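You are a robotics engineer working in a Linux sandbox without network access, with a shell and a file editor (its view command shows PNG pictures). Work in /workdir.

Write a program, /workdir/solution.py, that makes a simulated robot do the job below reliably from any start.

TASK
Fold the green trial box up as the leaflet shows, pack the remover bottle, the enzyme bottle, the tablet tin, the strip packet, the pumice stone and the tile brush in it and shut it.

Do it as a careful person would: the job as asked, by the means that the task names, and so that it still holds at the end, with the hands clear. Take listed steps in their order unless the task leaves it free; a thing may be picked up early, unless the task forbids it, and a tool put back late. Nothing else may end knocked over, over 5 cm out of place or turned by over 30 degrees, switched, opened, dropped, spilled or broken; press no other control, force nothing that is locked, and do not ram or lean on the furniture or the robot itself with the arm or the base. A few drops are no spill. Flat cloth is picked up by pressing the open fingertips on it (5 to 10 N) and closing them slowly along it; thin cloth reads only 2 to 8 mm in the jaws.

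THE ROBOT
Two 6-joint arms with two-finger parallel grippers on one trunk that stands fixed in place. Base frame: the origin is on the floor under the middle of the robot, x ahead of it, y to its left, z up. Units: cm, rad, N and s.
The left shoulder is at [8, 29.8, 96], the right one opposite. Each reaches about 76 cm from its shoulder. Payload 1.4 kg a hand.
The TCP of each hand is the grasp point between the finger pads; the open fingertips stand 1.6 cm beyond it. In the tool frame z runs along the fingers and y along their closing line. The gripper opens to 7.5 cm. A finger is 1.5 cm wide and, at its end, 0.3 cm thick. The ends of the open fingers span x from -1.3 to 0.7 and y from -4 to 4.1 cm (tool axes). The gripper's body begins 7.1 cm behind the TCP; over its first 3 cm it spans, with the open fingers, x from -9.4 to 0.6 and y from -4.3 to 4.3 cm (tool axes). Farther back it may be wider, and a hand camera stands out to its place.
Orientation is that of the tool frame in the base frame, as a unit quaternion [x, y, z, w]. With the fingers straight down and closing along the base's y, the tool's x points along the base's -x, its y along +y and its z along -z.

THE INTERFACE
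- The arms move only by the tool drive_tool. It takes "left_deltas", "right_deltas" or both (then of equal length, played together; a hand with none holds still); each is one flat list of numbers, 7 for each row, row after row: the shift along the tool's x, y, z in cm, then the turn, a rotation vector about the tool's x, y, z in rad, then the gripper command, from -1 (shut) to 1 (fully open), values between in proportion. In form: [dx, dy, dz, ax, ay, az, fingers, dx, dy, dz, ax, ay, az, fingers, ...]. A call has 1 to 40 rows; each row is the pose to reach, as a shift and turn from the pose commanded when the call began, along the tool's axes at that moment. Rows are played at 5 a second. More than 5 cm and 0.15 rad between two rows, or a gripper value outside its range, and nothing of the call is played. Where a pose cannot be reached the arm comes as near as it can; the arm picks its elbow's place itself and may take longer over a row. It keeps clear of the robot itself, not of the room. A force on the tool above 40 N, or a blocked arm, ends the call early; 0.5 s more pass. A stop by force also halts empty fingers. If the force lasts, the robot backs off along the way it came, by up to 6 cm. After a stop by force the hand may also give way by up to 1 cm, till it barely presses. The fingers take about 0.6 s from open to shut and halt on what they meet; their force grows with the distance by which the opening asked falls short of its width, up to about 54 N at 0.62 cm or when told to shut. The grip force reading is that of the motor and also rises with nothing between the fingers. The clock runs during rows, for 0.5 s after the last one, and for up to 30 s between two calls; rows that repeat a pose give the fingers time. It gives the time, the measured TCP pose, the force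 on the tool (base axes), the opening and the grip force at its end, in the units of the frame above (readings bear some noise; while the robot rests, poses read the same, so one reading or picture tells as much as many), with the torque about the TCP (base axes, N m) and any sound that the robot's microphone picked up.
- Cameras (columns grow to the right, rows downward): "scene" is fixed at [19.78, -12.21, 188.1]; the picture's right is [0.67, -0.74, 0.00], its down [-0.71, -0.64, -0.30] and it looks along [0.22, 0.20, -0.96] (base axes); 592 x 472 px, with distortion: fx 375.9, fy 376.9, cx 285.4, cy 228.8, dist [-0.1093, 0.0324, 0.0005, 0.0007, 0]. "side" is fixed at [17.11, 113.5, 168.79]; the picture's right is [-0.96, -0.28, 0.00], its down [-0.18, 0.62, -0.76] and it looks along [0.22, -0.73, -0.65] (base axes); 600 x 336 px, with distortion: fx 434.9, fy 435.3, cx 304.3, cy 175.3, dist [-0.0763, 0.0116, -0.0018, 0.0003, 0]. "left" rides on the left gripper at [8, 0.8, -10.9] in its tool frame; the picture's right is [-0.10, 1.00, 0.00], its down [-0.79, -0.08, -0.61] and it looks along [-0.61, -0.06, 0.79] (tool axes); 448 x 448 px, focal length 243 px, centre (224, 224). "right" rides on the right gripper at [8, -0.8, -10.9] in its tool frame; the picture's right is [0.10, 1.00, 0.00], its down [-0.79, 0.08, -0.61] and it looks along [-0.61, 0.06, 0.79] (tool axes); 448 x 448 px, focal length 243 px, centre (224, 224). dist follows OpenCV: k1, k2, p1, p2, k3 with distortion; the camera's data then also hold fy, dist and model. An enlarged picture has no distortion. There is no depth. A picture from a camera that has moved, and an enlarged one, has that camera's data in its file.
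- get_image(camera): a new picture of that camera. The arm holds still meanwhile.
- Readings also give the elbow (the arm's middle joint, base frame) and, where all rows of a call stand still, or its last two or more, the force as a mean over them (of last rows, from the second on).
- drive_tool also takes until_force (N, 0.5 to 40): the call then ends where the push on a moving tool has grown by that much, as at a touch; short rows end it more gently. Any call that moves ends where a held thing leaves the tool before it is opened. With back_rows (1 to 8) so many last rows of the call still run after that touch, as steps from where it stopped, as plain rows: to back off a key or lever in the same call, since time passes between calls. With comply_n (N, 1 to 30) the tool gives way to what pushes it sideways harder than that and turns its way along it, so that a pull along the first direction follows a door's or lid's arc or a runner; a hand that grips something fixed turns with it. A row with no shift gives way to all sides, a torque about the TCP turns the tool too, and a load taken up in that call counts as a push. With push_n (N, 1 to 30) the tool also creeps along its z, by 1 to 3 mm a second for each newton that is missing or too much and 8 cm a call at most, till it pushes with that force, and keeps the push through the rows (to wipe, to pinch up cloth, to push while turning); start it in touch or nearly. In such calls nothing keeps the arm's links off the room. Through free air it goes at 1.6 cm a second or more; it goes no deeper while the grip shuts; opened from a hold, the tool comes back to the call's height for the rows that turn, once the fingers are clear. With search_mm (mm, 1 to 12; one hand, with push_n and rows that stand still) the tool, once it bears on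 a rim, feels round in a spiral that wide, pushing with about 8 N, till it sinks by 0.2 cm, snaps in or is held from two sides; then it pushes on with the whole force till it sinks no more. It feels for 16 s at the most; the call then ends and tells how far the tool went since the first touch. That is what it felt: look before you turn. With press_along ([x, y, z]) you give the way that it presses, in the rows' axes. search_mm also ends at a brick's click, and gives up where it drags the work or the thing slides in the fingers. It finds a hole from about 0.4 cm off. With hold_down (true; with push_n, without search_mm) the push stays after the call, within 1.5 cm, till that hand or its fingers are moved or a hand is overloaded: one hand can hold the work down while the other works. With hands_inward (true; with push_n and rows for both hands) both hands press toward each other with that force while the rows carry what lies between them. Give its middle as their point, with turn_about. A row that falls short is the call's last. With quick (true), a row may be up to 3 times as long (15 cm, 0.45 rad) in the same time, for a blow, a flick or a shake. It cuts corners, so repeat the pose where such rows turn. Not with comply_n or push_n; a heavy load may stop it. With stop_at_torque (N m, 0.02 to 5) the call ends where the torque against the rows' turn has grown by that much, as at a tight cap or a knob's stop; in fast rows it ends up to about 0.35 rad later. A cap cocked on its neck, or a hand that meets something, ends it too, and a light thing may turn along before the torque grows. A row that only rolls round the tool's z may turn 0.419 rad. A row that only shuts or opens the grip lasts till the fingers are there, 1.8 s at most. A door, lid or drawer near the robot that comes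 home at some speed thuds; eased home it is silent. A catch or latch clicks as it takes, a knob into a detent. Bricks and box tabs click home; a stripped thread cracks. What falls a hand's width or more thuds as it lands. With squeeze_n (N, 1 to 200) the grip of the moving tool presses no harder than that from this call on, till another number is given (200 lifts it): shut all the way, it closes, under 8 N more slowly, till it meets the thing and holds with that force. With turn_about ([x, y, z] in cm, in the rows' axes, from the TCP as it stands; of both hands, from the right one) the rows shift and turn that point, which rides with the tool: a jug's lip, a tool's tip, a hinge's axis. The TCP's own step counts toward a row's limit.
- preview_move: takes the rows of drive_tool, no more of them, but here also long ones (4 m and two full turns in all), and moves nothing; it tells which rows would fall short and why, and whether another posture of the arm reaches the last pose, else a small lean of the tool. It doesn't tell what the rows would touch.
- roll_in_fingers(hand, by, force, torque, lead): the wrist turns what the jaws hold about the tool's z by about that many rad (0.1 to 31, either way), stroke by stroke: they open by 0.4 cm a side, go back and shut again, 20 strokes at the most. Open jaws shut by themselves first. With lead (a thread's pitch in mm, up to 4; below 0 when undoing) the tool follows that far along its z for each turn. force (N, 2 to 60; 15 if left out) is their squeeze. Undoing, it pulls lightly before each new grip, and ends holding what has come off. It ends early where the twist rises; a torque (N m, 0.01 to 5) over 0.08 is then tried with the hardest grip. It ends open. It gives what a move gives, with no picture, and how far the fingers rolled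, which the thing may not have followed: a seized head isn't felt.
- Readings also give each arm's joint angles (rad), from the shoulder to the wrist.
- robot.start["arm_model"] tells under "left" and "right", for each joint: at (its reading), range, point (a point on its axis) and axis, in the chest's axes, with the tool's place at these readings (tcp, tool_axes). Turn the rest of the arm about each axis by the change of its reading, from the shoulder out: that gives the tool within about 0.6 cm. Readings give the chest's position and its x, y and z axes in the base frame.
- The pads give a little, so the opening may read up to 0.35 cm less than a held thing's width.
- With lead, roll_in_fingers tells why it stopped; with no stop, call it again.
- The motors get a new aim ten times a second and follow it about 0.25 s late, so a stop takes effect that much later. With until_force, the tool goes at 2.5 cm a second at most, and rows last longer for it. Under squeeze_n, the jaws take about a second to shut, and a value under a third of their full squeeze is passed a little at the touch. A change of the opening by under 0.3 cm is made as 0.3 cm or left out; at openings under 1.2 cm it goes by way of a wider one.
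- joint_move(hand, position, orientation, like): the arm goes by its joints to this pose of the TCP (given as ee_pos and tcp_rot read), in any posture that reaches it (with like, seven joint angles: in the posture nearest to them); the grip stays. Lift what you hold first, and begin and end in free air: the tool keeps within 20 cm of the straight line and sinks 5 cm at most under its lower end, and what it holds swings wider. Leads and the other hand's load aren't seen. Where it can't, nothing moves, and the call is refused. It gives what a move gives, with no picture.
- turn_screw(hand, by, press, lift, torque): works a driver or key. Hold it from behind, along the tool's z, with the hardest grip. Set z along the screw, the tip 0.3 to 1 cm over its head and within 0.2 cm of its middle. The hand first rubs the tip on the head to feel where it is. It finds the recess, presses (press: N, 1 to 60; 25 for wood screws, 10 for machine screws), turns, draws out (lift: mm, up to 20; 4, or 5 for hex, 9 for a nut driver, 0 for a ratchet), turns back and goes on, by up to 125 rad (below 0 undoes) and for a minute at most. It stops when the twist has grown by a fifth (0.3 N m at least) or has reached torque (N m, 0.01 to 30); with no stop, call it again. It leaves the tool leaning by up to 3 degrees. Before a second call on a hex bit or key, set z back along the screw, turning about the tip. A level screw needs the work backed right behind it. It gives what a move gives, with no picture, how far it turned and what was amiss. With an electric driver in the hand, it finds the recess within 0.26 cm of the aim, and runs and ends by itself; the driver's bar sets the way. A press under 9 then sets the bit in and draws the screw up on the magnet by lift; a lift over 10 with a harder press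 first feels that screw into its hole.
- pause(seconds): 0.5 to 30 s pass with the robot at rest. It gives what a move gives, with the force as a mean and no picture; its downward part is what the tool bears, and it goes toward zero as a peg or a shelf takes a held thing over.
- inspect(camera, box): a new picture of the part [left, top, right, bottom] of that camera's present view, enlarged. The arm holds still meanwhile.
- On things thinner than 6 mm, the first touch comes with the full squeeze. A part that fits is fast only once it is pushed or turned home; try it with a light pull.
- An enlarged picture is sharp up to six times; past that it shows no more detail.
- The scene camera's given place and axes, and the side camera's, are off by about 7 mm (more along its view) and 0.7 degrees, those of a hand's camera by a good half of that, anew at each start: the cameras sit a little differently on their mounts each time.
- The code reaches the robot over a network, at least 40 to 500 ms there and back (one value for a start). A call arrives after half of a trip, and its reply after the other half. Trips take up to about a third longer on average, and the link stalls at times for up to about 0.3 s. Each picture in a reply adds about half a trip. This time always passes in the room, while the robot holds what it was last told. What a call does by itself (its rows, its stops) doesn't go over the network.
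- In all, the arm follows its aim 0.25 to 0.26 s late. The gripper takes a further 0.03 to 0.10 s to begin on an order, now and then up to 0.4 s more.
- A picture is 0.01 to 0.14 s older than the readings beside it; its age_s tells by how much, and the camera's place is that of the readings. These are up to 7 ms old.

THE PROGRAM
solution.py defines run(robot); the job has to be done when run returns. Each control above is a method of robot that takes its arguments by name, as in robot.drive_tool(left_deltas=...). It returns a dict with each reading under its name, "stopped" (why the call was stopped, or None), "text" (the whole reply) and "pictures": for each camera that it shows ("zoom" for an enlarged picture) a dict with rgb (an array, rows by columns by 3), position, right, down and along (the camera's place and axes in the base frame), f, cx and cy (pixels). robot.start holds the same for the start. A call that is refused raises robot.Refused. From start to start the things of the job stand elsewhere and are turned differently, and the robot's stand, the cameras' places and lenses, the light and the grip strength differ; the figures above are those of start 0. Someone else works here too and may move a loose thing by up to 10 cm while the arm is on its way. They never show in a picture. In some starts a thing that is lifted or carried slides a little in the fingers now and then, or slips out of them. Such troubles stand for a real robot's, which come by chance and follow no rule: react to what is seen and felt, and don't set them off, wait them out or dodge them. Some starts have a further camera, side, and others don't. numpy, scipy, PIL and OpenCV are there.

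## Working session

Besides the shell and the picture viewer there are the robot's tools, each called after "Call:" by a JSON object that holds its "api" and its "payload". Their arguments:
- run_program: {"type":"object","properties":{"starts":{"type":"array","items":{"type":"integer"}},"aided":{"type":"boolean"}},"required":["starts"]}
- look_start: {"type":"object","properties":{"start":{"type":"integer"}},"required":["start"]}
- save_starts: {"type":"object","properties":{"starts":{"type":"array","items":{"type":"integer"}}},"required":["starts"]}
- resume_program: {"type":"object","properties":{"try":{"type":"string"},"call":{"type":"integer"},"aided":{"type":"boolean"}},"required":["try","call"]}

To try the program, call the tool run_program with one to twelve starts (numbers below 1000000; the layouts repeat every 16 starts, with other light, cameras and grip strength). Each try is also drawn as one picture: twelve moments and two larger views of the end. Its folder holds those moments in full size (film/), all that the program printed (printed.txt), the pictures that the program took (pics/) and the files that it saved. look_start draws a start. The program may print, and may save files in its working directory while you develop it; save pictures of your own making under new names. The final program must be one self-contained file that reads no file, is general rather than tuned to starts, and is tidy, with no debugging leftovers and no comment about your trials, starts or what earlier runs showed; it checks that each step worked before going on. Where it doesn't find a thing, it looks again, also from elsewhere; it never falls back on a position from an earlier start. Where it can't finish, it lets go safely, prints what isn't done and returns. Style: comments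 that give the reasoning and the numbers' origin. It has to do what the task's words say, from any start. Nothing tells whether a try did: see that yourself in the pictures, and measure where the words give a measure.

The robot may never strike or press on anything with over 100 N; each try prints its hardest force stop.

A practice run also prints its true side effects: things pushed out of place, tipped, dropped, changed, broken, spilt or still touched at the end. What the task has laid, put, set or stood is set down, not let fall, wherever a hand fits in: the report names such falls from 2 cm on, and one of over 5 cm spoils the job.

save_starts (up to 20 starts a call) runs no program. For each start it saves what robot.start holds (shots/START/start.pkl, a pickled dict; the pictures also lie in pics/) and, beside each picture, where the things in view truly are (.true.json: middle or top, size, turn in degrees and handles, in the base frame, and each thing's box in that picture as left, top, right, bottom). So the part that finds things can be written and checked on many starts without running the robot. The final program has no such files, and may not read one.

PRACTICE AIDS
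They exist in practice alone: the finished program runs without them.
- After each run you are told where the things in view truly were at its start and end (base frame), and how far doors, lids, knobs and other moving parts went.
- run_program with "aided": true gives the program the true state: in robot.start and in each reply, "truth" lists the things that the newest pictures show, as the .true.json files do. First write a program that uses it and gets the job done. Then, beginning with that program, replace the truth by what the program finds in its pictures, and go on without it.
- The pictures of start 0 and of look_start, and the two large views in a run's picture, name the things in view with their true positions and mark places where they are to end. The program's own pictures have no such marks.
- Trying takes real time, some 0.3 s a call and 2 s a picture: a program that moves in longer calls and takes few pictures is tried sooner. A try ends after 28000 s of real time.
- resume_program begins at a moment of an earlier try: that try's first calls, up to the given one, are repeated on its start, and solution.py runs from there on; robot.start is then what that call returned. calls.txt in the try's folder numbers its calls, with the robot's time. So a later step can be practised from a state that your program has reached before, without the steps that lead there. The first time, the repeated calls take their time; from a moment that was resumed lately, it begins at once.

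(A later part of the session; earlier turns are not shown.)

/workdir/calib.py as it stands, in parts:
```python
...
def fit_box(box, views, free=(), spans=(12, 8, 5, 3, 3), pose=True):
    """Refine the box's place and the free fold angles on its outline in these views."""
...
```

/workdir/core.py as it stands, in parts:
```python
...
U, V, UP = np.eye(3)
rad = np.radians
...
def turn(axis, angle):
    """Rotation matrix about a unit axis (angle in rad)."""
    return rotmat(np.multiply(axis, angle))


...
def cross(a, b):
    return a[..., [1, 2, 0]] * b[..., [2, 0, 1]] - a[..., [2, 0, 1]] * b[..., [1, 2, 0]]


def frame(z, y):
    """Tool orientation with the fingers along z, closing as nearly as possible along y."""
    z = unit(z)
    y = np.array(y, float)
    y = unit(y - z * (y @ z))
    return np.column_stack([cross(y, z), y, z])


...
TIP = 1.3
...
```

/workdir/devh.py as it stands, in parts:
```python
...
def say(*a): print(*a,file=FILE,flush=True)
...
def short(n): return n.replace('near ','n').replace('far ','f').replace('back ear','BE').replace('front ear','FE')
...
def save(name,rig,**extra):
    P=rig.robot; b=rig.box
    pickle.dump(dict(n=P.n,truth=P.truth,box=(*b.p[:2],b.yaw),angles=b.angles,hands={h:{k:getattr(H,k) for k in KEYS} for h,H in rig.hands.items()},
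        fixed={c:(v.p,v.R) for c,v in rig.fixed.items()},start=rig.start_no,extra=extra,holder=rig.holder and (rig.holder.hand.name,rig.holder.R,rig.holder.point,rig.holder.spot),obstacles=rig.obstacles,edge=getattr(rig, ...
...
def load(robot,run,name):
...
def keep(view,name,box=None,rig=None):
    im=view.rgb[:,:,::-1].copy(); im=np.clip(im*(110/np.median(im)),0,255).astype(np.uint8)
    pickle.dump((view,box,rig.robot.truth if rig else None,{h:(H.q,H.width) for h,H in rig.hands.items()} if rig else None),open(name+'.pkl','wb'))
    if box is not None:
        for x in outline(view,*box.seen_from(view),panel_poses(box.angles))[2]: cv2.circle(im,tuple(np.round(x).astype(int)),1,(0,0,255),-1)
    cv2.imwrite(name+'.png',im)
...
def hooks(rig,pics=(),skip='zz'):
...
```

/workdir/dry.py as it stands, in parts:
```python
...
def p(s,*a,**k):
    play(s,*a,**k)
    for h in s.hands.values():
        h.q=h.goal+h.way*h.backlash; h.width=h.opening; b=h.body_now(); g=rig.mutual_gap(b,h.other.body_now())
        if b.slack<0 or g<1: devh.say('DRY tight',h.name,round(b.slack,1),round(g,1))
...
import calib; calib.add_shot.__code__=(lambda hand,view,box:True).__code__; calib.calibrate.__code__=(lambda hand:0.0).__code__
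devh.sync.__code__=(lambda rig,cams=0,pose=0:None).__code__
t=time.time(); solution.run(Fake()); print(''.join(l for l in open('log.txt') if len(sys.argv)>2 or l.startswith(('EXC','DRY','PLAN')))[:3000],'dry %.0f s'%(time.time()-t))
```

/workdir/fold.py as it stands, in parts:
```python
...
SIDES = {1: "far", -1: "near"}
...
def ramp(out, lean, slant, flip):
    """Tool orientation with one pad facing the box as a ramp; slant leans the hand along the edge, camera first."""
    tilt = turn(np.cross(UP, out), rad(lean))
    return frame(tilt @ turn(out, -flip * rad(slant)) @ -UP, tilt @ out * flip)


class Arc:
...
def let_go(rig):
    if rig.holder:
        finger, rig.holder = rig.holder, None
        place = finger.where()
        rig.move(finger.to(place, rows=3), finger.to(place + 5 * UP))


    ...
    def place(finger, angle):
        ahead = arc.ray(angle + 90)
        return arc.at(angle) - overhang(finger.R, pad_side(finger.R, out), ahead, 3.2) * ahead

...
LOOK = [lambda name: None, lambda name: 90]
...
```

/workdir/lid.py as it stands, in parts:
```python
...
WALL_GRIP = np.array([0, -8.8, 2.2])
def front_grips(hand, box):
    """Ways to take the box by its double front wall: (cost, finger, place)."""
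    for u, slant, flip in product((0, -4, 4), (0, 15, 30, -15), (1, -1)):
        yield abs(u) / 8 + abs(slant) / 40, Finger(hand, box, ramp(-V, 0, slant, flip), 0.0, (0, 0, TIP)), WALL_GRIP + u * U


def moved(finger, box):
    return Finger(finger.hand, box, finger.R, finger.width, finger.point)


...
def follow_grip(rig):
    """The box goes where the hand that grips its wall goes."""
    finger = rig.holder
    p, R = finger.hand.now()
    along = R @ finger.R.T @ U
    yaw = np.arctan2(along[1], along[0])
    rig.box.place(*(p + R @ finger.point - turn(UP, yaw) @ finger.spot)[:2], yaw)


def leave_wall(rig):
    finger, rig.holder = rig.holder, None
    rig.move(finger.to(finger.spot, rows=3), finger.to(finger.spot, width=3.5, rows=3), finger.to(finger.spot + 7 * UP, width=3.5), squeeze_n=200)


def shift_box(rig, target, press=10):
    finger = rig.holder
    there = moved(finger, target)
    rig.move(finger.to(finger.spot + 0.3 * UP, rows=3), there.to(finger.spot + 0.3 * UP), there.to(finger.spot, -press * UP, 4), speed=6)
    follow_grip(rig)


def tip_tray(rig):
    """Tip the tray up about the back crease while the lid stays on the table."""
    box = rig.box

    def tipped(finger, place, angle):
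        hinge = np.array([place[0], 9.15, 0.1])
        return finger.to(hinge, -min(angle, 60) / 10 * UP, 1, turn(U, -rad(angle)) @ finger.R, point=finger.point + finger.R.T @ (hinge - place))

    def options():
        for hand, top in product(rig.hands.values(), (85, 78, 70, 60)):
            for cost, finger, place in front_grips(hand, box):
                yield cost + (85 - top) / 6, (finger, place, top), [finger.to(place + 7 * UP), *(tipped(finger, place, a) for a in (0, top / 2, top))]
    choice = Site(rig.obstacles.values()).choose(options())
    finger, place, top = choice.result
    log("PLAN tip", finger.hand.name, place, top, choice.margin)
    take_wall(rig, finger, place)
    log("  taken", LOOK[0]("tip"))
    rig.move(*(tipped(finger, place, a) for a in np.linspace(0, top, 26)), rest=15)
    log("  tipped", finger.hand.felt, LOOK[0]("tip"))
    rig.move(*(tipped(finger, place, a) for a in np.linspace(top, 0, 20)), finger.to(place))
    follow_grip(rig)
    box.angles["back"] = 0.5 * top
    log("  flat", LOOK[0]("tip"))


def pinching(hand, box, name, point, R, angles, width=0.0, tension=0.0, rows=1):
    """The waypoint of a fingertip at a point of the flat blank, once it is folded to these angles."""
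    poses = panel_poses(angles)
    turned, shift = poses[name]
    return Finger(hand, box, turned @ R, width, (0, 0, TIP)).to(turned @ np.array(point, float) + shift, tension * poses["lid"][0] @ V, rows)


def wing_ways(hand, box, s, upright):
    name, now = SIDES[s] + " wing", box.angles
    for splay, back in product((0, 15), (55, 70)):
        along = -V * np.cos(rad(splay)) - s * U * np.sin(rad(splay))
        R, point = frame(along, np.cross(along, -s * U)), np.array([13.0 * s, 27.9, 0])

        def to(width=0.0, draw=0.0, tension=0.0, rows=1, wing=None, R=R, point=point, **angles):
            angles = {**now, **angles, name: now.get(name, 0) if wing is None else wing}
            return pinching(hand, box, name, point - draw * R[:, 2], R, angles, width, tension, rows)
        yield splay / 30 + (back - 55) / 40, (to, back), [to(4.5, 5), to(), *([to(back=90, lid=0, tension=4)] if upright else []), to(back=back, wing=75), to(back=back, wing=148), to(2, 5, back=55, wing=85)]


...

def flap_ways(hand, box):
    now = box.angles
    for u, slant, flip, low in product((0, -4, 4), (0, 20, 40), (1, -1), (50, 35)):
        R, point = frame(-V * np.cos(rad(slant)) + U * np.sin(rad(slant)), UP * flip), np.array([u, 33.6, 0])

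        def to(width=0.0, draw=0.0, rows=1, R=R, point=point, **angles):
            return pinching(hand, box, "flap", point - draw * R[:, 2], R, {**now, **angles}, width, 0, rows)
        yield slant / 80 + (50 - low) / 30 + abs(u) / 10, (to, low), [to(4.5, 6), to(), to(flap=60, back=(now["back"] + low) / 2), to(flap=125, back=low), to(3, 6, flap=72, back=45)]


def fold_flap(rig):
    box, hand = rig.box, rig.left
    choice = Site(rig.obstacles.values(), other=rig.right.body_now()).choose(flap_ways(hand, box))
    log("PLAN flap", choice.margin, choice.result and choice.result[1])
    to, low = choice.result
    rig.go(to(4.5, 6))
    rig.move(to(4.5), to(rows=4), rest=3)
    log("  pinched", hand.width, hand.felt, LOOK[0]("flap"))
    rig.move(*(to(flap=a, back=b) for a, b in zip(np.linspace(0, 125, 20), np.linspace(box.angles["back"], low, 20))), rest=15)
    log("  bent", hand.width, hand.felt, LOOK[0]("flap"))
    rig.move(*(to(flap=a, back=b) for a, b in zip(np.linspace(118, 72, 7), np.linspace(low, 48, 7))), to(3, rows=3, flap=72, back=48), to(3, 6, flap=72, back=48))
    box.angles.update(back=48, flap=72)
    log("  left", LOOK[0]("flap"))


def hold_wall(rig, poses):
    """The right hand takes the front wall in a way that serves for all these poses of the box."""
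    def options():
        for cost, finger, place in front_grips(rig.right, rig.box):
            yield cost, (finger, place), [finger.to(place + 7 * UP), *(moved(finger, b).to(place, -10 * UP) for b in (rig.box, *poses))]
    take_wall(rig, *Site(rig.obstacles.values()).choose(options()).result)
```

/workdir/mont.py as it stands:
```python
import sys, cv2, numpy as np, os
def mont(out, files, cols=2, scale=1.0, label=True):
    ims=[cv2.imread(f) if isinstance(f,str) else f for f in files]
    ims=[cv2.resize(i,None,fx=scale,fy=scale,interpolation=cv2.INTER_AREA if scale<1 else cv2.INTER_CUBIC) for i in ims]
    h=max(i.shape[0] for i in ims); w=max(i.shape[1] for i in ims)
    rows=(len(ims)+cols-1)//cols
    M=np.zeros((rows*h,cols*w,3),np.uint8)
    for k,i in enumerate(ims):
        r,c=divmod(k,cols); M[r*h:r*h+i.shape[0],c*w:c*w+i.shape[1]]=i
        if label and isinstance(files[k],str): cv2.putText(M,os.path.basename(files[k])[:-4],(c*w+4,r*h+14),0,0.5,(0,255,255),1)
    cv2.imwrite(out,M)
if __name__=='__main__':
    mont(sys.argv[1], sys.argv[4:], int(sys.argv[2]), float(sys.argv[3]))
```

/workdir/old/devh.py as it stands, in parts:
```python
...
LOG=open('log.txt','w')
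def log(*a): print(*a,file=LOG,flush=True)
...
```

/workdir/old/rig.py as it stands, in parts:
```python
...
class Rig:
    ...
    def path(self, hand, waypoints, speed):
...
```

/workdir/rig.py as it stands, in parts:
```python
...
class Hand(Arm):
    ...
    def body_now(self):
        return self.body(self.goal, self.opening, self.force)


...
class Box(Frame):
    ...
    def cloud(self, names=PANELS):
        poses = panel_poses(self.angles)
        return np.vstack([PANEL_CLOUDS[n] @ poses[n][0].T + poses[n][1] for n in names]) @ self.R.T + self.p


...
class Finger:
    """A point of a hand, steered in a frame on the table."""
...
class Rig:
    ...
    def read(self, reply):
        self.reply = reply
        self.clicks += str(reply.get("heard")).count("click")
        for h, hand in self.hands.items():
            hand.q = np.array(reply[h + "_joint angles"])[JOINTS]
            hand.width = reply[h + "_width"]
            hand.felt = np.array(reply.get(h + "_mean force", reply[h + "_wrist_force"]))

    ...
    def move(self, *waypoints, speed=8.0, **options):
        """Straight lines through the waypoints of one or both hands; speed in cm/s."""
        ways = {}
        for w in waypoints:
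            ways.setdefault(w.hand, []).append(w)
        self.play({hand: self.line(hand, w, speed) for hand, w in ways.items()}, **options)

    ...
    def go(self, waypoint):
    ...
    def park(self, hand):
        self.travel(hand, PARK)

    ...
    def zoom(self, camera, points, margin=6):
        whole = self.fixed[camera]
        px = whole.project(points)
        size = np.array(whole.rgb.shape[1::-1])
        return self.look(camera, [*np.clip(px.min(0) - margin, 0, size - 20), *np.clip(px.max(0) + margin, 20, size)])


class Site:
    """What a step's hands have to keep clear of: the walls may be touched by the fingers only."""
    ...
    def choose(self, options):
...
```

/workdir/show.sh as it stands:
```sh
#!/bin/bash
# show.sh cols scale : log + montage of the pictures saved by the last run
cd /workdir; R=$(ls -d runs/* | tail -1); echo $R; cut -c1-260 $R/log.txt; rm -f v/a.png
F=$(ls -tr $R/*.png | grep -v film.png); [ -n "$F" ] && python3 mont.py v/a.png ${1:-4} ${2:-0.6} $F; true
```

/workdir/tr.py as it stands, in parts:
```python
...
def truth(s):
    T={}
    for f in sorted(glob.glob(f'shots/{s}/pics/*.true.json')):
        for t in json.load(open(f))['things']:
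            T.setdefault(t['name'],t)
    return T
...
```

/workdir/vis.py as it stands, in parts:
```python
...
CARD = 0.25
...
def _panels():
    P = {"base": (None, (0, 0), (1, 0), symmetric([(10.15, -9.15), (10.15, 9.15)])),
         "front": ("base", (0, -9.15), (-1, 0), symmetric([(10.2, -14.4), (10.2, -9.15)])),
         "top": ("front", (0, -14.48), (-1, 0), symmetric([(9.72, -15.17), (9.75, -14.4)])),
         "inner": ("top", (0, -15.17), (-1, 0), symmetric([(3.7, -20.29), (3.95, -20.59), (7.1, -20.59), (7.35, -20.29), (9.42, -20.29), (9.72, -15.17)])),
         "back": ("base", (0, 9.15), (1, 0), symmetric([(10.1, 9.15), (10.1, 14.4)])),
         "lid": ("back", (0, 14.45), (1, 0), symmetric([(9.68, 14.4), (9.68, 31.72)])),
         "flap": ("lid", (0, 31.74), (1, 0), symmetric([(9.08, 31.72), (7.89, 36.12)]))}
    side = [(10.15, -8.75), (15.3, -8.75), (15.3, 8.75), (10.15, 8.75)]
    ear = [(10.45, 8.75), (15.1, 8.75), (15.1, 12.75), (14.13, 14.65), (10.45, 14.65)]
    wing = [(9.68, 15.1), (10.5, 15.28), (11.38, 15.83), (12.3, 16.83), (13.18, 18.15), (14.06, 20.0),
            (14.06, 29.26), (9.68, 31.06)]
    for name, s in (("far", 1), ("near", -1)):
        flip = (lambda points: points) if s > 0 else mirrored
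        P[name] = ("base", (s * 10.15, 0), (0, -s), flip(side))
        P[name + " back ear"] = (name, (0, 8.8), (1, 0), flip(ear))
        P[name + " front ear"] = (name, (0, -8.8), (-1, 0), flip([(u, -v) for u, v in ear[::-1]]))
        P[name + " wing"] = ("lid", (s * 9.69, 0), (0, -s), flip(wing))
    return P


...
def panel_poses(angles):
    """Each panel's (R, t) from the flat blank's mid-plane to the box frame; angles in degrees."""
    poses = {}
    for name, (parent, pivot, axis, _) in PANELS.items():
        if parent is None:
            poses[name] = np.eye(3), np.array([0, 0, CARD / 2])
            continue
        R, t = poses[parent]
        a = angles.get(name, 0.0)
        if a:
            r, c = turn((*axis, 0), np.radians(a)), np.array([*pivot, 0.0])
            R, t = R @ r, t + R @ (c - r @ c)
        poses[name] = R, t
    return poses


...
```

Call:
{"api": "resume_program", "payload": {"try": "055_start10", "call": 193, "aided": true}}

```text
start 10: the program ran to its end; ended at 678 s after 51 calls; force stops 0; side effects: trial box front is still touched; trial box inner is still touched; picture: runs/056_start10/film.png
truly, at the start (base frame, cm): green trial box middle [35.3, -3.2, 74.1], turned -3.0 degrees; remover bottle middle [20.6, -25.1, 75.1], turned 98.0 degrees; green trial box inside top [35.3, -3.0, 74.3], turned -3.0 degrees; enzyme bottle middle [29.5, -32.4, 75.1], turned 48.0 degrees; tablet tin middle [58.4, -28.1, 75.1], turned 80.0 degrees; strip packet middle [35.9, 50.6, 75.0], turned 174.0 degrees; pumice stone middle [30.2, 43.3, 75.1], turned 57.0 degrees; tile brush middle [49.2, 33.8, 75.1], turned 117.0 degrees; green trial box front wall middle [34.6, -15.0, 74.1], turned to -0.0 degrees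 (shut 90.0, open 0.0); green trial box wall top middle [34.4, -18.0, 74.1], turned to -0.0 degrees (shut 90.0, open 0.0); green trial box left front ear middle [21.8, -14.1, 74.1], turned to -0.0 degrees (shut 90.0, open 0.0); green trial box inner wall middle [34.3, -20.9, 74.1], turned to -0.0 degrees (shut 90.0, open 0.0); green trial box left side middle [22.5, -2.4, 74.1], turned to 0.0 degrees (shut 90.0, open 0.0); green trial box right front ear middle [47.4, -15.6, 74.1], turned to -0.0 degrees (shut 90.0, open 0.0); green trial box right side middle [48.1, -3.9, 74.1], turned to 0.0 degrees (shut 90.0, open 0.0); green trial box back wall middle [36.0, 8.6, 74.1], turned to -0.0 degrees (shut 90.0, open 0.0)
truly, at the end (base frame, cm): green trial box middle [39.1, 1.4, 74.1], turned 6.0 degrees; remover bottle middle [20.6, -25.1, 75.1], turned 98.0 degrees; green trial box inside top [39.1, 1.6, 74.3], turned 6.0 degrees; enzyme bottle middle [29.5, -32.4, 75.1], turned 48.0 degrees; tablet tin middle [58.4, -28.1, 75.1], turned 80.0 degrees; strip packet middle [35.9, 50.6, 75.0], turned 174.0 degrees; pumice stone middle [30.2, 43.3, 75.1], turned 57.0 degrees; tile brush middle [49.2, 33.8, 75.1], turned 117.0 degrees; green trial box inner wall middle [40.0, -7.1, 76.9], turned to 96.5 degrees (shut 90.0, open 0.0); green trial box front wall middle [40.1, -7.7, 76.8], turned to 90.3 degrees (shut 90.0, open 0.0); green trial box wall top middle [40.1, -7.3, 79.5], turned to 84.0 degrees (shut 90.0, open 0.0); green trial box left front ear middle [32.8, -8.2, 76.9], turned to 89.8 degrees (shut 90.0, open 0.0); green trial box left side middle [29.0, 0.3, 76.8], turned to 89.0 degrees (shut 90.0, open 0.0); green trial box right side middle [49.3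, 2.5, 76.8], turned to 89.2 degrees (shut 90.0, open 0.0); green trial box left back ear middle [30.9, 9.7, 76.9], turned to 83.2 degrees (shut 90.0, open 0.0); green trial box right back ear middle [45.4, 11.3, 76.8], turned to 83.5 degrees (shut 90.0, open 0.0)
truly, parts that move: green trial box front wall turns from 90 (shut) to 0 (open) degrees: -0 at the start, -0 to 90.5 on the way, 90.3 at the end; green trial box wall top turns from 90 (shut) to 0 (open) degrees: -0 at the start, -0 to 87.6 on the way, 84 at the end; green trial box left front ear turns from 90 (shut) to 0 (open) degrees: -0 at the start, -0 to 90.6 on the way, 89.8 at the end; green trial box inner wall turns from 90 (shut) to 0 (open) degrees: -0 at the start, -0 to 110.2 on the way, 96.5 at the end; green trial box left side turns from 90 (shut) to 0 (open) degrees: 0 at the start, 0 to 90 on the way, 89 at the end; green trial box right front ear turns from 90 (shut) to 0 (open) degrees: -0 at the start, -0 to 90.6 on the way, 89.6 at the end; green trial box right side turns from 90 (shut) to 0 (open) degrees: 0 at the start, 0 to 90.1 on the way, 89.2 at the end; green trial box back wall turns from 90 (shut) to 0 (open) degrees: -0 at the start, -0 to 81.5 on the way, 81.5 at the end
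```

```bash
cd /workdir && ./show.sh 6 0.55
```

```text
runs/056_start10
began 10:49:29
PLAN tip left [ 0.  -8.8  2.2] 85 1.9196661970725253
  wall left [-0.16  0.07 -0.47] 0.88
  taken far=90 front=90 inner=94 top=87
  tipped [-1.21  2.69  9.56] back=82 far=89 front=90 inner=93 top=88
  flat far=89 front=90 inner=96 top=85
  wall right [-0.16  0.02 -0.19] 0.88
SEE (148, 117) [40.2  -4.67] 25.0 {'back': 30, 'lid': -1} model [39.63 -5.1 ] 26.3 [209] back=82? far=89 fBE=83? fFE=90 front=90 inner=97 near=89 nBE=83 nFE=90 top=84 box [40.2, -4.6, 74.2] 25.0 t0
CHECKPOINT tipped 210
PLAN wing 1 2.2230017562417808 55
  before far=89 front=90 inner=97 top=84
  pinched 0.0 [-0.04  0.13  0.25] far=89 front=90 inner=97 top=84
  rolled 0.0 [ 1.17 -0.08  0.35] far=89 front=90 inner=97 lid=-1 top=84
  left far=89 front=90 inner=97 top=84
SEE (143, 99) [40.5  -4.44] 25.9 {'back': 9, 'lid': 49, 'far wing': 104} model [39.63 -5.1 ] 26.3 [220] back=82? far=89 fBE=83? fFE=90 front=90 inner=97 near=89 nBE=83? nFE=90 top=84 box [40.3, -4.7, 74.2] 25.0 t0
PLAN wing -1 7.135626047579384 55
  before far=89 front=90 inner=97 top=84
  pinched 0.0 [-0.18 -0.01  0.51] far=89 front=90 inner=97 top=84
  rolled 0.0 [ 0.81 -0.72  0.46] far=89 front=90 inner=97 lid=-1 top=84
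  left far=89 front=90 inner=97 top=84
SEE (122, 75) [40.47 -4.44] 26.4 {'back': 38, 'lid': 16, 'far wing': -27, 'near wing': 85} model [39.63 -5.1 ] 26.3 [231] back=82? far=89 fBE=84? fFE=90? front=90 inner=97 near=89 nBE=83? nFE=90 top=84 box [40.3, -4.7, 74.2] 25.0 t0
CHECKPOINT wings 232
PLAN flap 2.086933648822253 35
  pinched 0.0 [ 0.02 -0.38  0.73] far=89 front=90 inner=96 top=84
  bent 0.0 [-0.66  1.49  0.35] front=90 inner=96 lid=-1 top=84
  left far=89 front=90 inner=96 lid=-1 top=84
SEE (168, 90) [39.61  1.74] 8.7 {'back': 32, 'lid': 18, 'far wing': -16, 'near wing': -23, 'flap': 89} model [38.56  1.19] 6.8 [243] back=82? far=89 fBE=84 fFE=90? front=90 inner=96 near=89 nBE=83 nFE=90 top=84 box [39.1, 1.4, 74.1] 6.0 t0
CHECKPOINT flap 244
took 331 s calls,real,robot: {'drive_tool': [29.0, 300.0, 144.0], 't': 678.0, 'get_image': [18.0, 23.0, 0.0], 'inspect': [4.0, 7.0, 0.0]}
```

View /workdir/v/a.png

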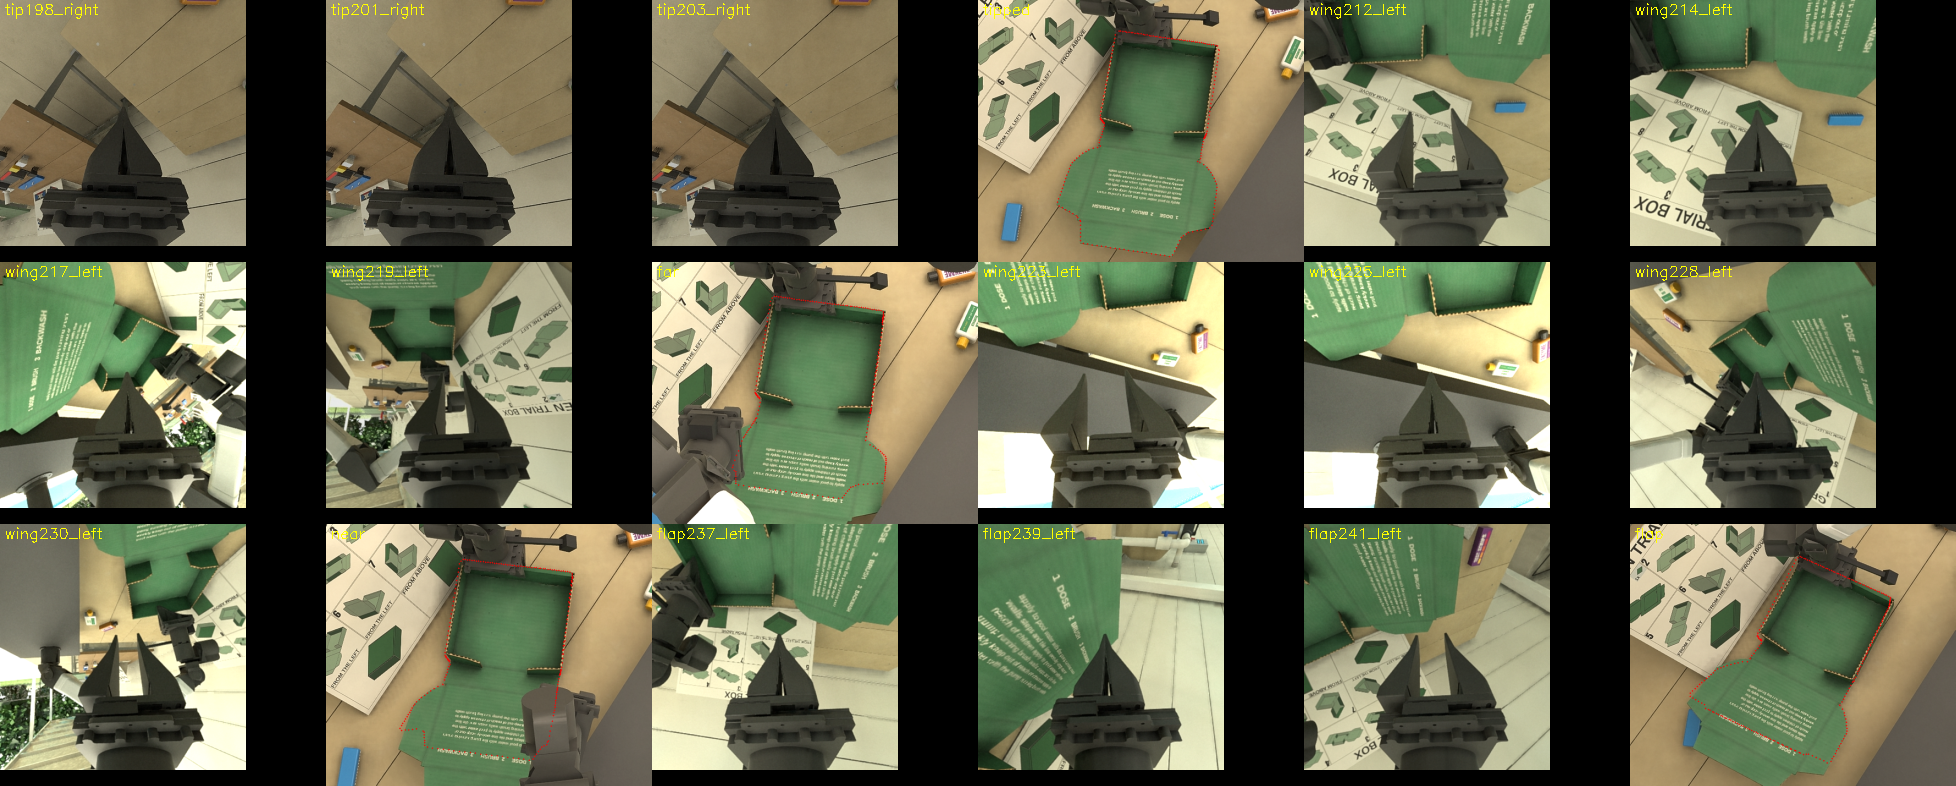

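```bash
cd /workdir
cat > /tmp/ws4.py <<'E'
import sys,os; os.chdir('/tmp'); sys.path.insert(0,'/workdir')
from devh import *
from lid import *
rig=load(None,'055_start10','rolled'); L,Rr=rig.left,rig.right
site=Site([rig.obstacles['leaflet']])
def fmt(c): return ('-' if c.result is None else f'{c.score:.1f}/{c.margin:.1f}').ljust(10)
for yaw in (0,10,20,30,45,60):
    print(yaw)
    for y in (-10,-3,4):
        out=''
        for x in (35,39,43):
            b=Box(x,y,rad(yaw),{'back':30})
            out+=f' | {x},{y} '+fmt(site.choose(wing_ways(L,b,1,False)))+fmt(site.choose(wing_ways(L,b,-1,False)))+fmt(site.choose(flap_ways(L,b)))
        print(out)
E
python3 /tmp/ws4.py
```

```text
0
 | 35,-10 -6.5/-0.3 -         -1.3/1.4   | 39,-10 -         -         -1.0/3.3   | 43,-10 -         -         -1.0/4.8  
 | 35,-3 -         -         -1.4/3.2   | 39,-3 -         -         -1.0/3.2   | 43,-3 -         -         -1.0/4.4  
 | 35,4 -         -         -0.8/2.4   | 39,4 -         -         -0.8/2.9   | 43,4 -         -16.3/-1.3-0.8/3.2  
10
 | 35,-10 0.0/3.4   -         -          | 39,-10 0.0/2.0   -         -          | 43,-10 -8.6/-0.6 -         -         
 | 35,-3 -0.4/2.6  -         -3.5/0.3   | 39,-3 -0.5/1.4  -         -1.4/2.6   | 43,-3 -2.4/0.5  -         -1.0/2.6  
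 | 35,4 -         -         -0.8/1.9   | 39,4 -         -         -0.8/1.8   | 43,4 -         -         -0.8/1.5  
20
 | 35,-10 0.0/6.6   -         -          | 39,-10 0.0/6.6   -         -          | 43,-10 0.0/5.1   -         -         
 | 35,-3 0.0/3.7   -         -          | 39,-3 0.0/2.7   -         -          | 43,-3 0.0/1.9   -         -         
 | 35,4 -0.4/2.6  -         -7.8/-0.3  | 39,4 -0.4/1.7  -         -3.9/0.3   | 43,4 -1.3/1.0  -         -1.4/1.8  
30
 | 35,-10 0.0/2.7   -         -          | 39,-10 0.0/5.5   -         -          | 43,-10 0.0/6.6   -         -         
 | 35,-3 0.0/2.5   -         -          | 39,-3 0.0/5.4   -         -          | 43,-3 0.0/6.6   -         -         
 | 35,4 0.0/2.4   -         -          | 39,4 0.0/2.2   -         -10.3/-0.6 | 43,4 0.0/1.9   -         -15.5/-1.1
45
 | 35,-10 -3.4/0.0  -         -          | 39,-10 -0.5/2.7  -         -          | 43,-10 -0.5/4.1  -         -         
 | 35,-3 -5.5/-0.2 -         -          | 39,-3 -0.5/1.3  -         -          | 43,-3 0.0/2.5   -         -         
 | 35,4 -3.8/-0.0 -         -          | 39,4 -0.5/2.4  -         -          | 43,4 0.0/2.3   -         -         
60
 | 35,-10 -         -         -          | 39,-10 -         -         -          | 43,-10 -         -         -         
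 | 35,-3 -         -         -          | 39,-3 -         -         -          | 43,-3 -         -         -         
 | 35,4 -         -         -          | 39,4 -         -         -          | 43,4 -         -         -         
```

```bash
cd /workdir && python3 - <<'E'
s=open('vis.py').read()
s=s.replace('P = {"base": (None, (0, 0), (1, 0),','P = {"base": (None, (0, -9.25), (1, 0),')
s=s.replace('''        if parent is None:
            poses[name] = np.eye(3), np.array([0, 0, CARD / 2])
            continue
        R, t = poses[parent]
''','''        R, t = poses[parent] if parent else (np.eye(3), np.array([0, 0, CARD / 2]))
''')
open('vis.py','w').write(s)
s=open('lid.py').read()
a=s.index("def wing_ways"); b=s.index("def flap_ways")
s=s[:a]+'''def wing_ways(hand, box, s):
    name, now = SIDES[s] + " wing", box.angles
    for splay, lift in product((0, 15), (0, 15)):
        along = -V * np.cos(rad(splay)) - s * U * np.sin(rad(splay))
        R, point = frame(along, np.cross(along, -s * U)), np.array([13.0 * s, 27.9, 0])

        def to(wing, width=0.0, draw=0.0, rows=1, R=R, point=point, lift=lift):
            angles = {**now, name: wing, "back": now["back"] + lift * np.clip((wing - 85) / 60, 0, 1)}
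            return pinching(hand, box, name, point - draw * R[:, 2], R, angles, width, 0, rows)
        yield splay / 30 + lift / 40, to, [to(now.get(name, 0), 4.5, 5), to(now.get(name, 0)), to(75), to(148), to(85, 2, 5)]


def fold_wing(rig, s):
    box, hand, name = rig.box, rig.left, SIDES[s] + " wing"
    choice = Site(rig.obstacles.values(), other=rig.right.body_now()).choose(wing_ways(hand, box, s))
    log("PLAN wing", s, choice.margin)
    to, start = choice.result, box.angles.get(name, 0)
    rig.go(to(start, 4.5, 5))
    rig.move(to(start, 4.5), to(start, rows=4), rest=3)
    log("  pinched", hand.width, hand.felt, LOOK[0]("wing"))
    rig.move(*(to(a) for a in np.linspace(start, 148, 16)), rest=15)
    log("  rolled", hand.width, hand.felt, LOOK[0]("wing"))
    rig.move(*(to(a) for a in np.linspace(140, 85, 7)), to(85, 2.2, rows=3), to(85, 2.2, 6))
    box.angles[name] = 85
    log("  left", LOOK[0]("wing"))


'''+s[b:]
s=s.replace('''    return Finger(finger.hand, box, finger.R, finger.width, finger.point)
''','''    """The waypoint that puts the box there, for a finger that grips its front wall."""
    turned, shift = panel_poses(box.angles)["base"]
    return Finger(finger.hand, box, turned @ finger.R, 0.0, finger.point).to(turned @ finger.spot + shift - CARD / 2 * UP, force, rows)
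''').replace("def moved(finger, box):","def moved(finger, box, force=(0, 0, 0), rows=1):")
s=s.replace('''        yield abs(u) / 8 + abs(slant) / 40, Finger(hand, box, ramp(-V, 0, slant, flip), 0.0, (0, 0, TIP)), WALL_GRIP + u * U
''','''        finger = Finger(hand, box, ramp(-V, 0, slant, flip), 0.0, (0, 0, TIP))
        finger.spot = WALL_GRIP + u * U
        yield abs(u) / 8 + abs(slant) / 40, finger, finger.spot
''')
s=s.replace("*(moved(finger, b).to(place, -10 * UP) for b in (rig.box, *poses))","*(moved(finger, b, -10 * UP) for b in (rig.box, *poses))")
s=s.replace('''    there = moved(finger, target)
    rig.move(finger.to(finger.spot + 0.3 * UP, rows=3), there.to(finger.spot + 0.3 * UP), there.to(finger.spot, -press * UP, 4), speed=6)
''','''    rig.move(moved(finger, rig.box, UP, 3), moved(finger, target, UP), moved(finger, target, -press * UP, 4), speed=6)
    rig.box.angles["base"] = target.angles.get("base", 0)
''')
s=s.replace('''    along = R @ finger.R.T @ U
    yaw = np.arctan2(along[1], along[0])
    rig.box.place(*(p + R @ finger.point - turn(UP, yaw) @ finger.spot)[:2], yaw)
''','''    along, (turned, shift) = R @ finger.R.T @ U, panel_poses(rig.box.angles)["base"]
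    yaw = np.arctan2(along[1], along[0])
    rig.box.place(*(p + R @ finger.point - turn(UP, yaw) @ (turned @ finger.spot + shift))[:2], yaw)
''')
s=s.replace('box.angles["back"] = 0.5 * top','box.angles["back"] = 0.36 * top')
s=s.replace("product((0, -4, 4), (0, 20, 40), (1, -1), (50, 35))","product((0, -4, 4), (0, 20, 40), (1, -1), (45, 32))")
s=s.replace('to(3, 6, flap=72, back=45)]','to(3, 6, flap=72)]')
s=s.replace('np.linspace(low, 48, 7))), to(3, rows=3, flap=72, back=48), to(3, 6, flap=72, back=48))\n    box.angles.update(back=48, flap=72)','np.linspace(low, box.angles["back"], 7))), to(3, rows=3, flap=72), to(3, 6, flap=72))\n    box.angles["flap"] = 72')
open('lid.py','w').write(s)
E
cat > /tmp/ws4.py <<'E'
import sys,os; os.chdir('/tmp'); sys.path.insert(0,'/workdir')
from devh import *
from lid import *
rig=load(None,'055_start10','rolled'); L,Rr=rig.left,rig.right
site=Site([rig.obstacles['leaflet']])
def fmt(c): return ('-' if c.result is None else f'{c.margin:.1f}').ljust(5)
for pitch in (20,35):
  for yaw in (10,20,30,45):
    out=f'p{pitch} yaw{yaw}'
    for x,y in product((36,41),(-8,-2,4)):
            b=Box(x,y,rad(yaw),{'back':33,'base':pitch})
            h=site.choose((c,f,[moved(f,b,-10*UP)]) for c,f,p in front_grips(Rr,b))
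            s2=Site([rig.obstacles['leaflet']],other=h.swept)
            out+=f' |{x},{y} '+fmt(h)+fmt(s2.choose(wing_ways(L,b,1)))+fmt(s2.choose(wing_ways(L,b,-1)))
    print(out)
E
python3 /tmp/ws4.py
```

```text
p20 yaw10 |36,-8 5.4  2.0  2.3   |36,-2 5.4  1.7  5.2   |36,4 5.4  -    -     |41,-8 4.8  3.4  4.1   |41,-2 3.2  0.5  -1.1  |41,4 3.1  -    -    
p20 yaw20 |36,-8 5.4  7.5  9.0   |36,-2 5.2  2.8  8.7   |36,4 5.2  2.4  3.6   |41,-8 1.7  5.9  7.6   |41,-2 3.7  1.8  3.4   |41,4 3.6  1.4  5.0  
p20 yaw30 |36,-8 3.6  9.0  9.0   |36,-2 3.5  8.9  9.0   |36,4 3.4  2.7  4.7   |41,-8 1.9  9.0  9.0   |41,-2 1.7  7.4  9.0   |41,4 1.6  2.3  8.2  
p20 yaw45 |36,-8 1.7  9.0  9.0   |36,-2 1.6  9.0  9.0   |36,4 1.5  8.0  7.8   |41,-8 1.5  9.0  9.0   |41,-2 1.8  9.0  9.0   |41,4 1.7  9.0  9.0  
p35 yaw10 |36,-8 3.1  -    2.1   |36,-2 3.1  -    1.9   |36,4 3.1  -    -     |41,-8 3.1  -    1.2   |41,-2 1.7  -    -     |41,4 1.6  -    -    
p35 yaw20 |36,-8 3.1  -    2.5   |36,-2 3.1  -    2.7   |36,4 3.1  -    1.8   |41,-8 1.8  -    1.8   |41,-2 1.7  -    2.3   |41,4 1.6  -    1.8  
p35 yaw30 |36,-8 1.8  0.1  2.1   |36,-2 1.6  0.7  2.8   |36,4 1.5  0.2  2.5   |41,-8 1.7  -    1.5   |41,-2 1.7  -    2.7   |41,4 1.6  -    2.6  
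p35 yaw45 |36,-8 1.9  2.2  -0.5  |36,-2 1.8  2.5  1.8   |36,4 1.7  2.1  2.3   |41,-8 2.3  0.6  -     |41,-2 1.0  1.6  1.8   |41,4 0.9  1.5  2.7  
```

```bash
cd /workdir && cat >> devh.py <<'E'
def truths(rig,*names):
    """true angles of these parts, from small zooms on them"""
    T=rig.robot.truth; n0=rig.robot.n; out={}
    for n in names:
        for cam in rig.fixed:
            if n in T and T[n]['seen']>n0: break
            c=rig.box.cloud([n]).mean(0); rig.zoom(cam,c+np.array([[2,2,0],[-2,-2,0],[2,-2,0],[-2,2,0]]),4)
        out[short(n)]=T[n]['now'] if n in T and T[n]['seen']>n0 else None
    return out
def see(rig,name,free,spans=(30,20,12,8,5,3),take=True):
    m=rig.box; b=Box(*m.p[:2],m.yaw,m.angles); v=rig.zoom('scene',b.cloud(),25); r=fit_box(b,[v],free,spans=spans); keep(v,name,b,rig); t=rig.robot.truth['green trial box']
    say('SEE',name,r and (r['n'],r['good']),'moved',b.p[:2]-m.p[:2],np.degrees(b.yaw-m.yaw).round(1),'now',b.p[:2]-rig.bias[:2],np.degrees(b.yaw-rig.bias[2]).round(1),{short(n):round(b.angles.get(n,0)) for n in free},'TRUE',t['centre'],t['yaw'],t['tilt'],truths(rig,*[n for n in free if n!='base']))
    if take: m.place(*b.p[:2],b.yaw); m.angles=b.angles
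E
cat > solution.py <<'E'
import sys; sys.path.insert(0,'/workdir')
from devh import *
from lid import *
@guard
def run(robot):
    rig=load(robot,'055_start10','rolled'); hooks(rig,('wing','flap'),'ear')
    core.LOG[0]=lambda *a: say(*a) if not a[0].startswith('   ') else None
    let_go(rig)
    tip_tray(rig); leave_wall(rig); rig.park(rig.left)
    W,F=Box(40,-4,rad(30),{'base':20}),Box(40,2,rad(5))
    hold_wall(rig,[W,F]); shift_box(rig,W); see(rig,'tipped',('base','back','lid')); save('tipped',rig)
    fold_wing(rig,1); rig.park(rig.left); see(rig,'far',('back','lid','far wing'))
    fold_wing(rig,-1); rig.park(rig.left); see(rig,'near',('back','lid','far wing','near wing')); save('wings',rig)
    shift_box(rig,F); see(rig,'flat',('back','lid')); fold_flap(rig); rig.park(rig.left); see(rig,'flap',('back','lid','far wing','near wing','flap')); save('flap',rig)
E
sed -i 's/^devh.sync.__code__/devh.see.__code__=(lambda rig,name,free,spans=0,take=0:None).__code__\ndevh.sync.__code__/' dry.py; python3 dry.py 10 | cut -c1-160
```

```text
PLAN tip left [ 0.  -8.8  2.2] 85 1.9196661970725253
PLAN wing 1 8.793560918852199
PLAN wing -1 9.0
PLAN flap 4.118100816361833 32
 dry 1 s
```

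Call:
{"api": "resume_program", "payload": {"try": "055_start10", "call": 193, "aided": true}}

```text
start 10: the program ran to its end; ended at 660 s after 53 calls; force stops 0; side effects: trial box front is still touched; trial box inner is still touched; picture: runs/057_start10/film.png
truly, at the start (base frame, cm): green trial box middle [35.3, -3.2, 74.1], turned -3.0 degrees; remover bottle middle [20.6, -25.1, 75.1], turned 98.0 degrees; green trial box inside top [35.3, -3.0, 74.3], turned -3.0 degrees; enzyme bottle middle [29.5, -32.4, 75.1], turned 48.0 degrees; tablet tin middle [58.4, -28.1, 75.1], turned 80.0 degrees; strip packet middle [35.9, 50.6, 75.0], turned 174.0 degrees; pumice stone middle [30.2, 43.3, 75.1], turned 57.0 degrees; tile brush middle [49.2, 33.8, 75.1], turned 117.0 degrees; green trial box front wall middle [34.6, -15.0, 74.1], turned to -0.0 degrees (shut 90.0, open 0.0); green trial box wall top middle [34.4, -18.0, 74.1], turned to -0.0 degrees (shut 90.0, open 0.0); green trial box left front ear middle [21.8, -14.1, 74.1], turned to -0.0 degrees (shut 90.0, open 0.0); green trial box inner wall middle [34.3, -20.9, 74.1], turned to -0.0 degrees (shut 90.0, open 0.0); green trial box left side middle [22.5, -2.4, 74.1], turned to 0.0 degrees (shut 90.0, open 0.0); green trial box right front ear middle [47.4, -15.6, 74.1], turned to -0.0 degrees (shut 90.0, open 0.0); green trial box right side middle [48.1, -3.9, 74.1], turned to 0.0 degrees (shut 90.0, open 0.0); green trial box back wall middle [36.0, 8.6, 74.1], turned to -0.0 degrees (shut 90.0, open 0.0)
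truly, at the end (base frame, cm): green trial box middle [39.6, 2.0, 74.1], turned 6.0 degrees; remover bottle middle [20.6, -25.1, 75.1], turned 98.0 degrees; green trial box inside top [39.6, 2.1, 74.3], turned 6.0 degrees; enzyme bottle middle [29.5, -32.4, 75.1], turned 48.0 degrees; tablet tin middle [58.4, -28.1, 75.1], turned 80.0 degrees; strip packet middle [35.9, 50.6, 75.0], turned 174.0 degrees; pumice stone middle [30.2, 43.3, 75.1], turned 57.0 degrees; tile brush middle [49.2, 33.8, 75.1], turned 117.0 degrees; green trial box inner wall middle [40.5, -6.5, 76.9], turned to 94.6 degrees (shut 90.0, open 0.0); green trial box front wall middle [40.6, -7.1, 76.8], turned to 89.9 degrees (shut 90.0, open 0.0); green trial box wall top middle [40.6, -6.8, 79.5], turned to 86.0 degrees (shut 90.0, open 0.0); green trial box left front ear middle [33.3, -7.6, 76.8], turned to 89.6 degrees (shut 90.0, open 0.0); green trial box left side middle [29.5, 0.9, 76.8], turned to 89.0 degrees (shut 90.0, open 0.0); green trial box right side middle [49.7, 3.1, 76.8], turned to 89.3 degrees (shut 90.0, open 0.0); green trial box left back ear middle [31.3, 10.3, 76.8], turned to 82.7 degrees (shut 90.0, open 0.0); green trial box right back ear middle [45.8, 11.9, 76.8], turned to 83.4 degrees (shut 90.0, open 0.0)
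truly, parts that move: green trial box front wall turns from 90 (shut) to 0 (open) degrees: -0 at the start, -0 to 89.9 on the way, 89.9 at the end; green trial box wall top turns from 90 (shut) to 0 (open) degrees: -0 at the start, -0 to 88.3 on the way, 86 at the end; green trial box left front ear turns from 90 (shut) to 0 (open) degrees: -0 at the start, -0 to 89.9 on the way, 89.6 at the end; green trial box inner wall turns from 90 (shut) to 0 (open) degrees: -0 at the start, -0 to 96.2 on the way, 94.6 at the end; green trial box left side turns from 90 (shut) to 0 (open) degrees: 0 at the start, 0 to 90 on the way, 89 at the end; green trial box right front ear turns from 90 (shut) to 0 (open) degrees: -0 at the start, -0 to 89.6 on the way, 89.6 at the end; green trial box right side turns from 90 (shut) to 0 (open) degrees: 0 at the start, 0 to 90.1 on the way, 89.3 at the end; green trial box back wall turns from 90 (shut) to 0 (open) degrees: -0 at the start, -0.1 to 80.7 on the way, 26.5 at the end
```

```bash
cd /workdir && ./show.sh 5 0.6
```

```text
runs/057_start10
began 10:58:30
PLAN tip left [ 0.  -8.8  2.2] 85 1.9196661970725253
  wall left [-0.09 -0.05 -0.41] 0.88
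  taken far=90 inner=94 top=86
  tipped [-2.26  3.41  9.7 ] back=81 far=89 inner=92 top=88
  flat back=28 far=89 inner=96 lid=-1 top=85
  wall right [-0.26 -0.06 -0.29] 0.88
SEE tipped (178, 121) moved [0.84 0.4 ] -1.0 now [39.87 -4.79] 29.5 {'base': 18, 'back': 31, 'lid': -3} TRUE [40.0, -5.3, 77.0] 29.0 18 {'back': 27.1, 'lid': -1.6}
CHECKPOINT tipped 210
PLAN wing 1 7.774057748998051
  pinched 0.19 [-0.17  0.26  1.28] far=89 inner=96 top=84
  rolled 0.21 [ 1.79 -0.21  0.08] back=27 far=89 fwing=147 flap=-18 inner=96 lid=-2 top=84
  left far=89 fwing=84 flap=-7 inner=96 lid=-1 top=84
SEE far (171, 112) moved [0.01 0.19] 0.0 now [39.88 -4.6 ] 29.6 {'back': 33, 'lid': -6, 'fwing': 86} TRUE [40.0, -5.1, 77.1] 29.0 19 {'back': 27.6, 'lid': -1.1, 'fwing': None}
PLAN wing -1 6.570148637979689
  pinched 0.19 [-0.11 -0.26  1.16] far=89 flap=-7 inner=96 lid=1 top=84
  rolled 0.19 [ 1.77 -1.93 -1.38] far=89 fwing=84 flap=-15 inner=95 lid=-3 top=86
  left far=89 inner=94 lid=-2 top=86
SEE near (180, 120) moved [-0.07  0.21] -0.1 now [39.8  -4.38] 29.5 {'back': 33, 'lid': -5, 'fwing': 86, 'nwing': 88} TRUE [39.9, -4.8, 77.3] 29.0 20 {'back': 26.6, 'lid': -2.3, 'fwing': None, 'nwing': None}
CHECKPOINT wings 241
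SEE flat (188, 156) moved [1.6  0.35] 0.5 now [40.51  2.1 ] 7.0 {'back': -5, 'lid': 32} TRUE [39.6, 2.0, 74.1] 6.0 0 {'back': 26.5, 'lid': None}
PLAN flap -99 None
EXC ['run:14', 'fold_flap:122'] TypeError('cannot unpack non-iterable NoneType object')
took 346 s calls,real,robot: {'drive_tool': [26.0, 312.0, 126.0], 't': 660.0, 'get_image': [9.0, 12.0, 0.0], 'inspect': [18.0, 21.0, 0.0]}
```

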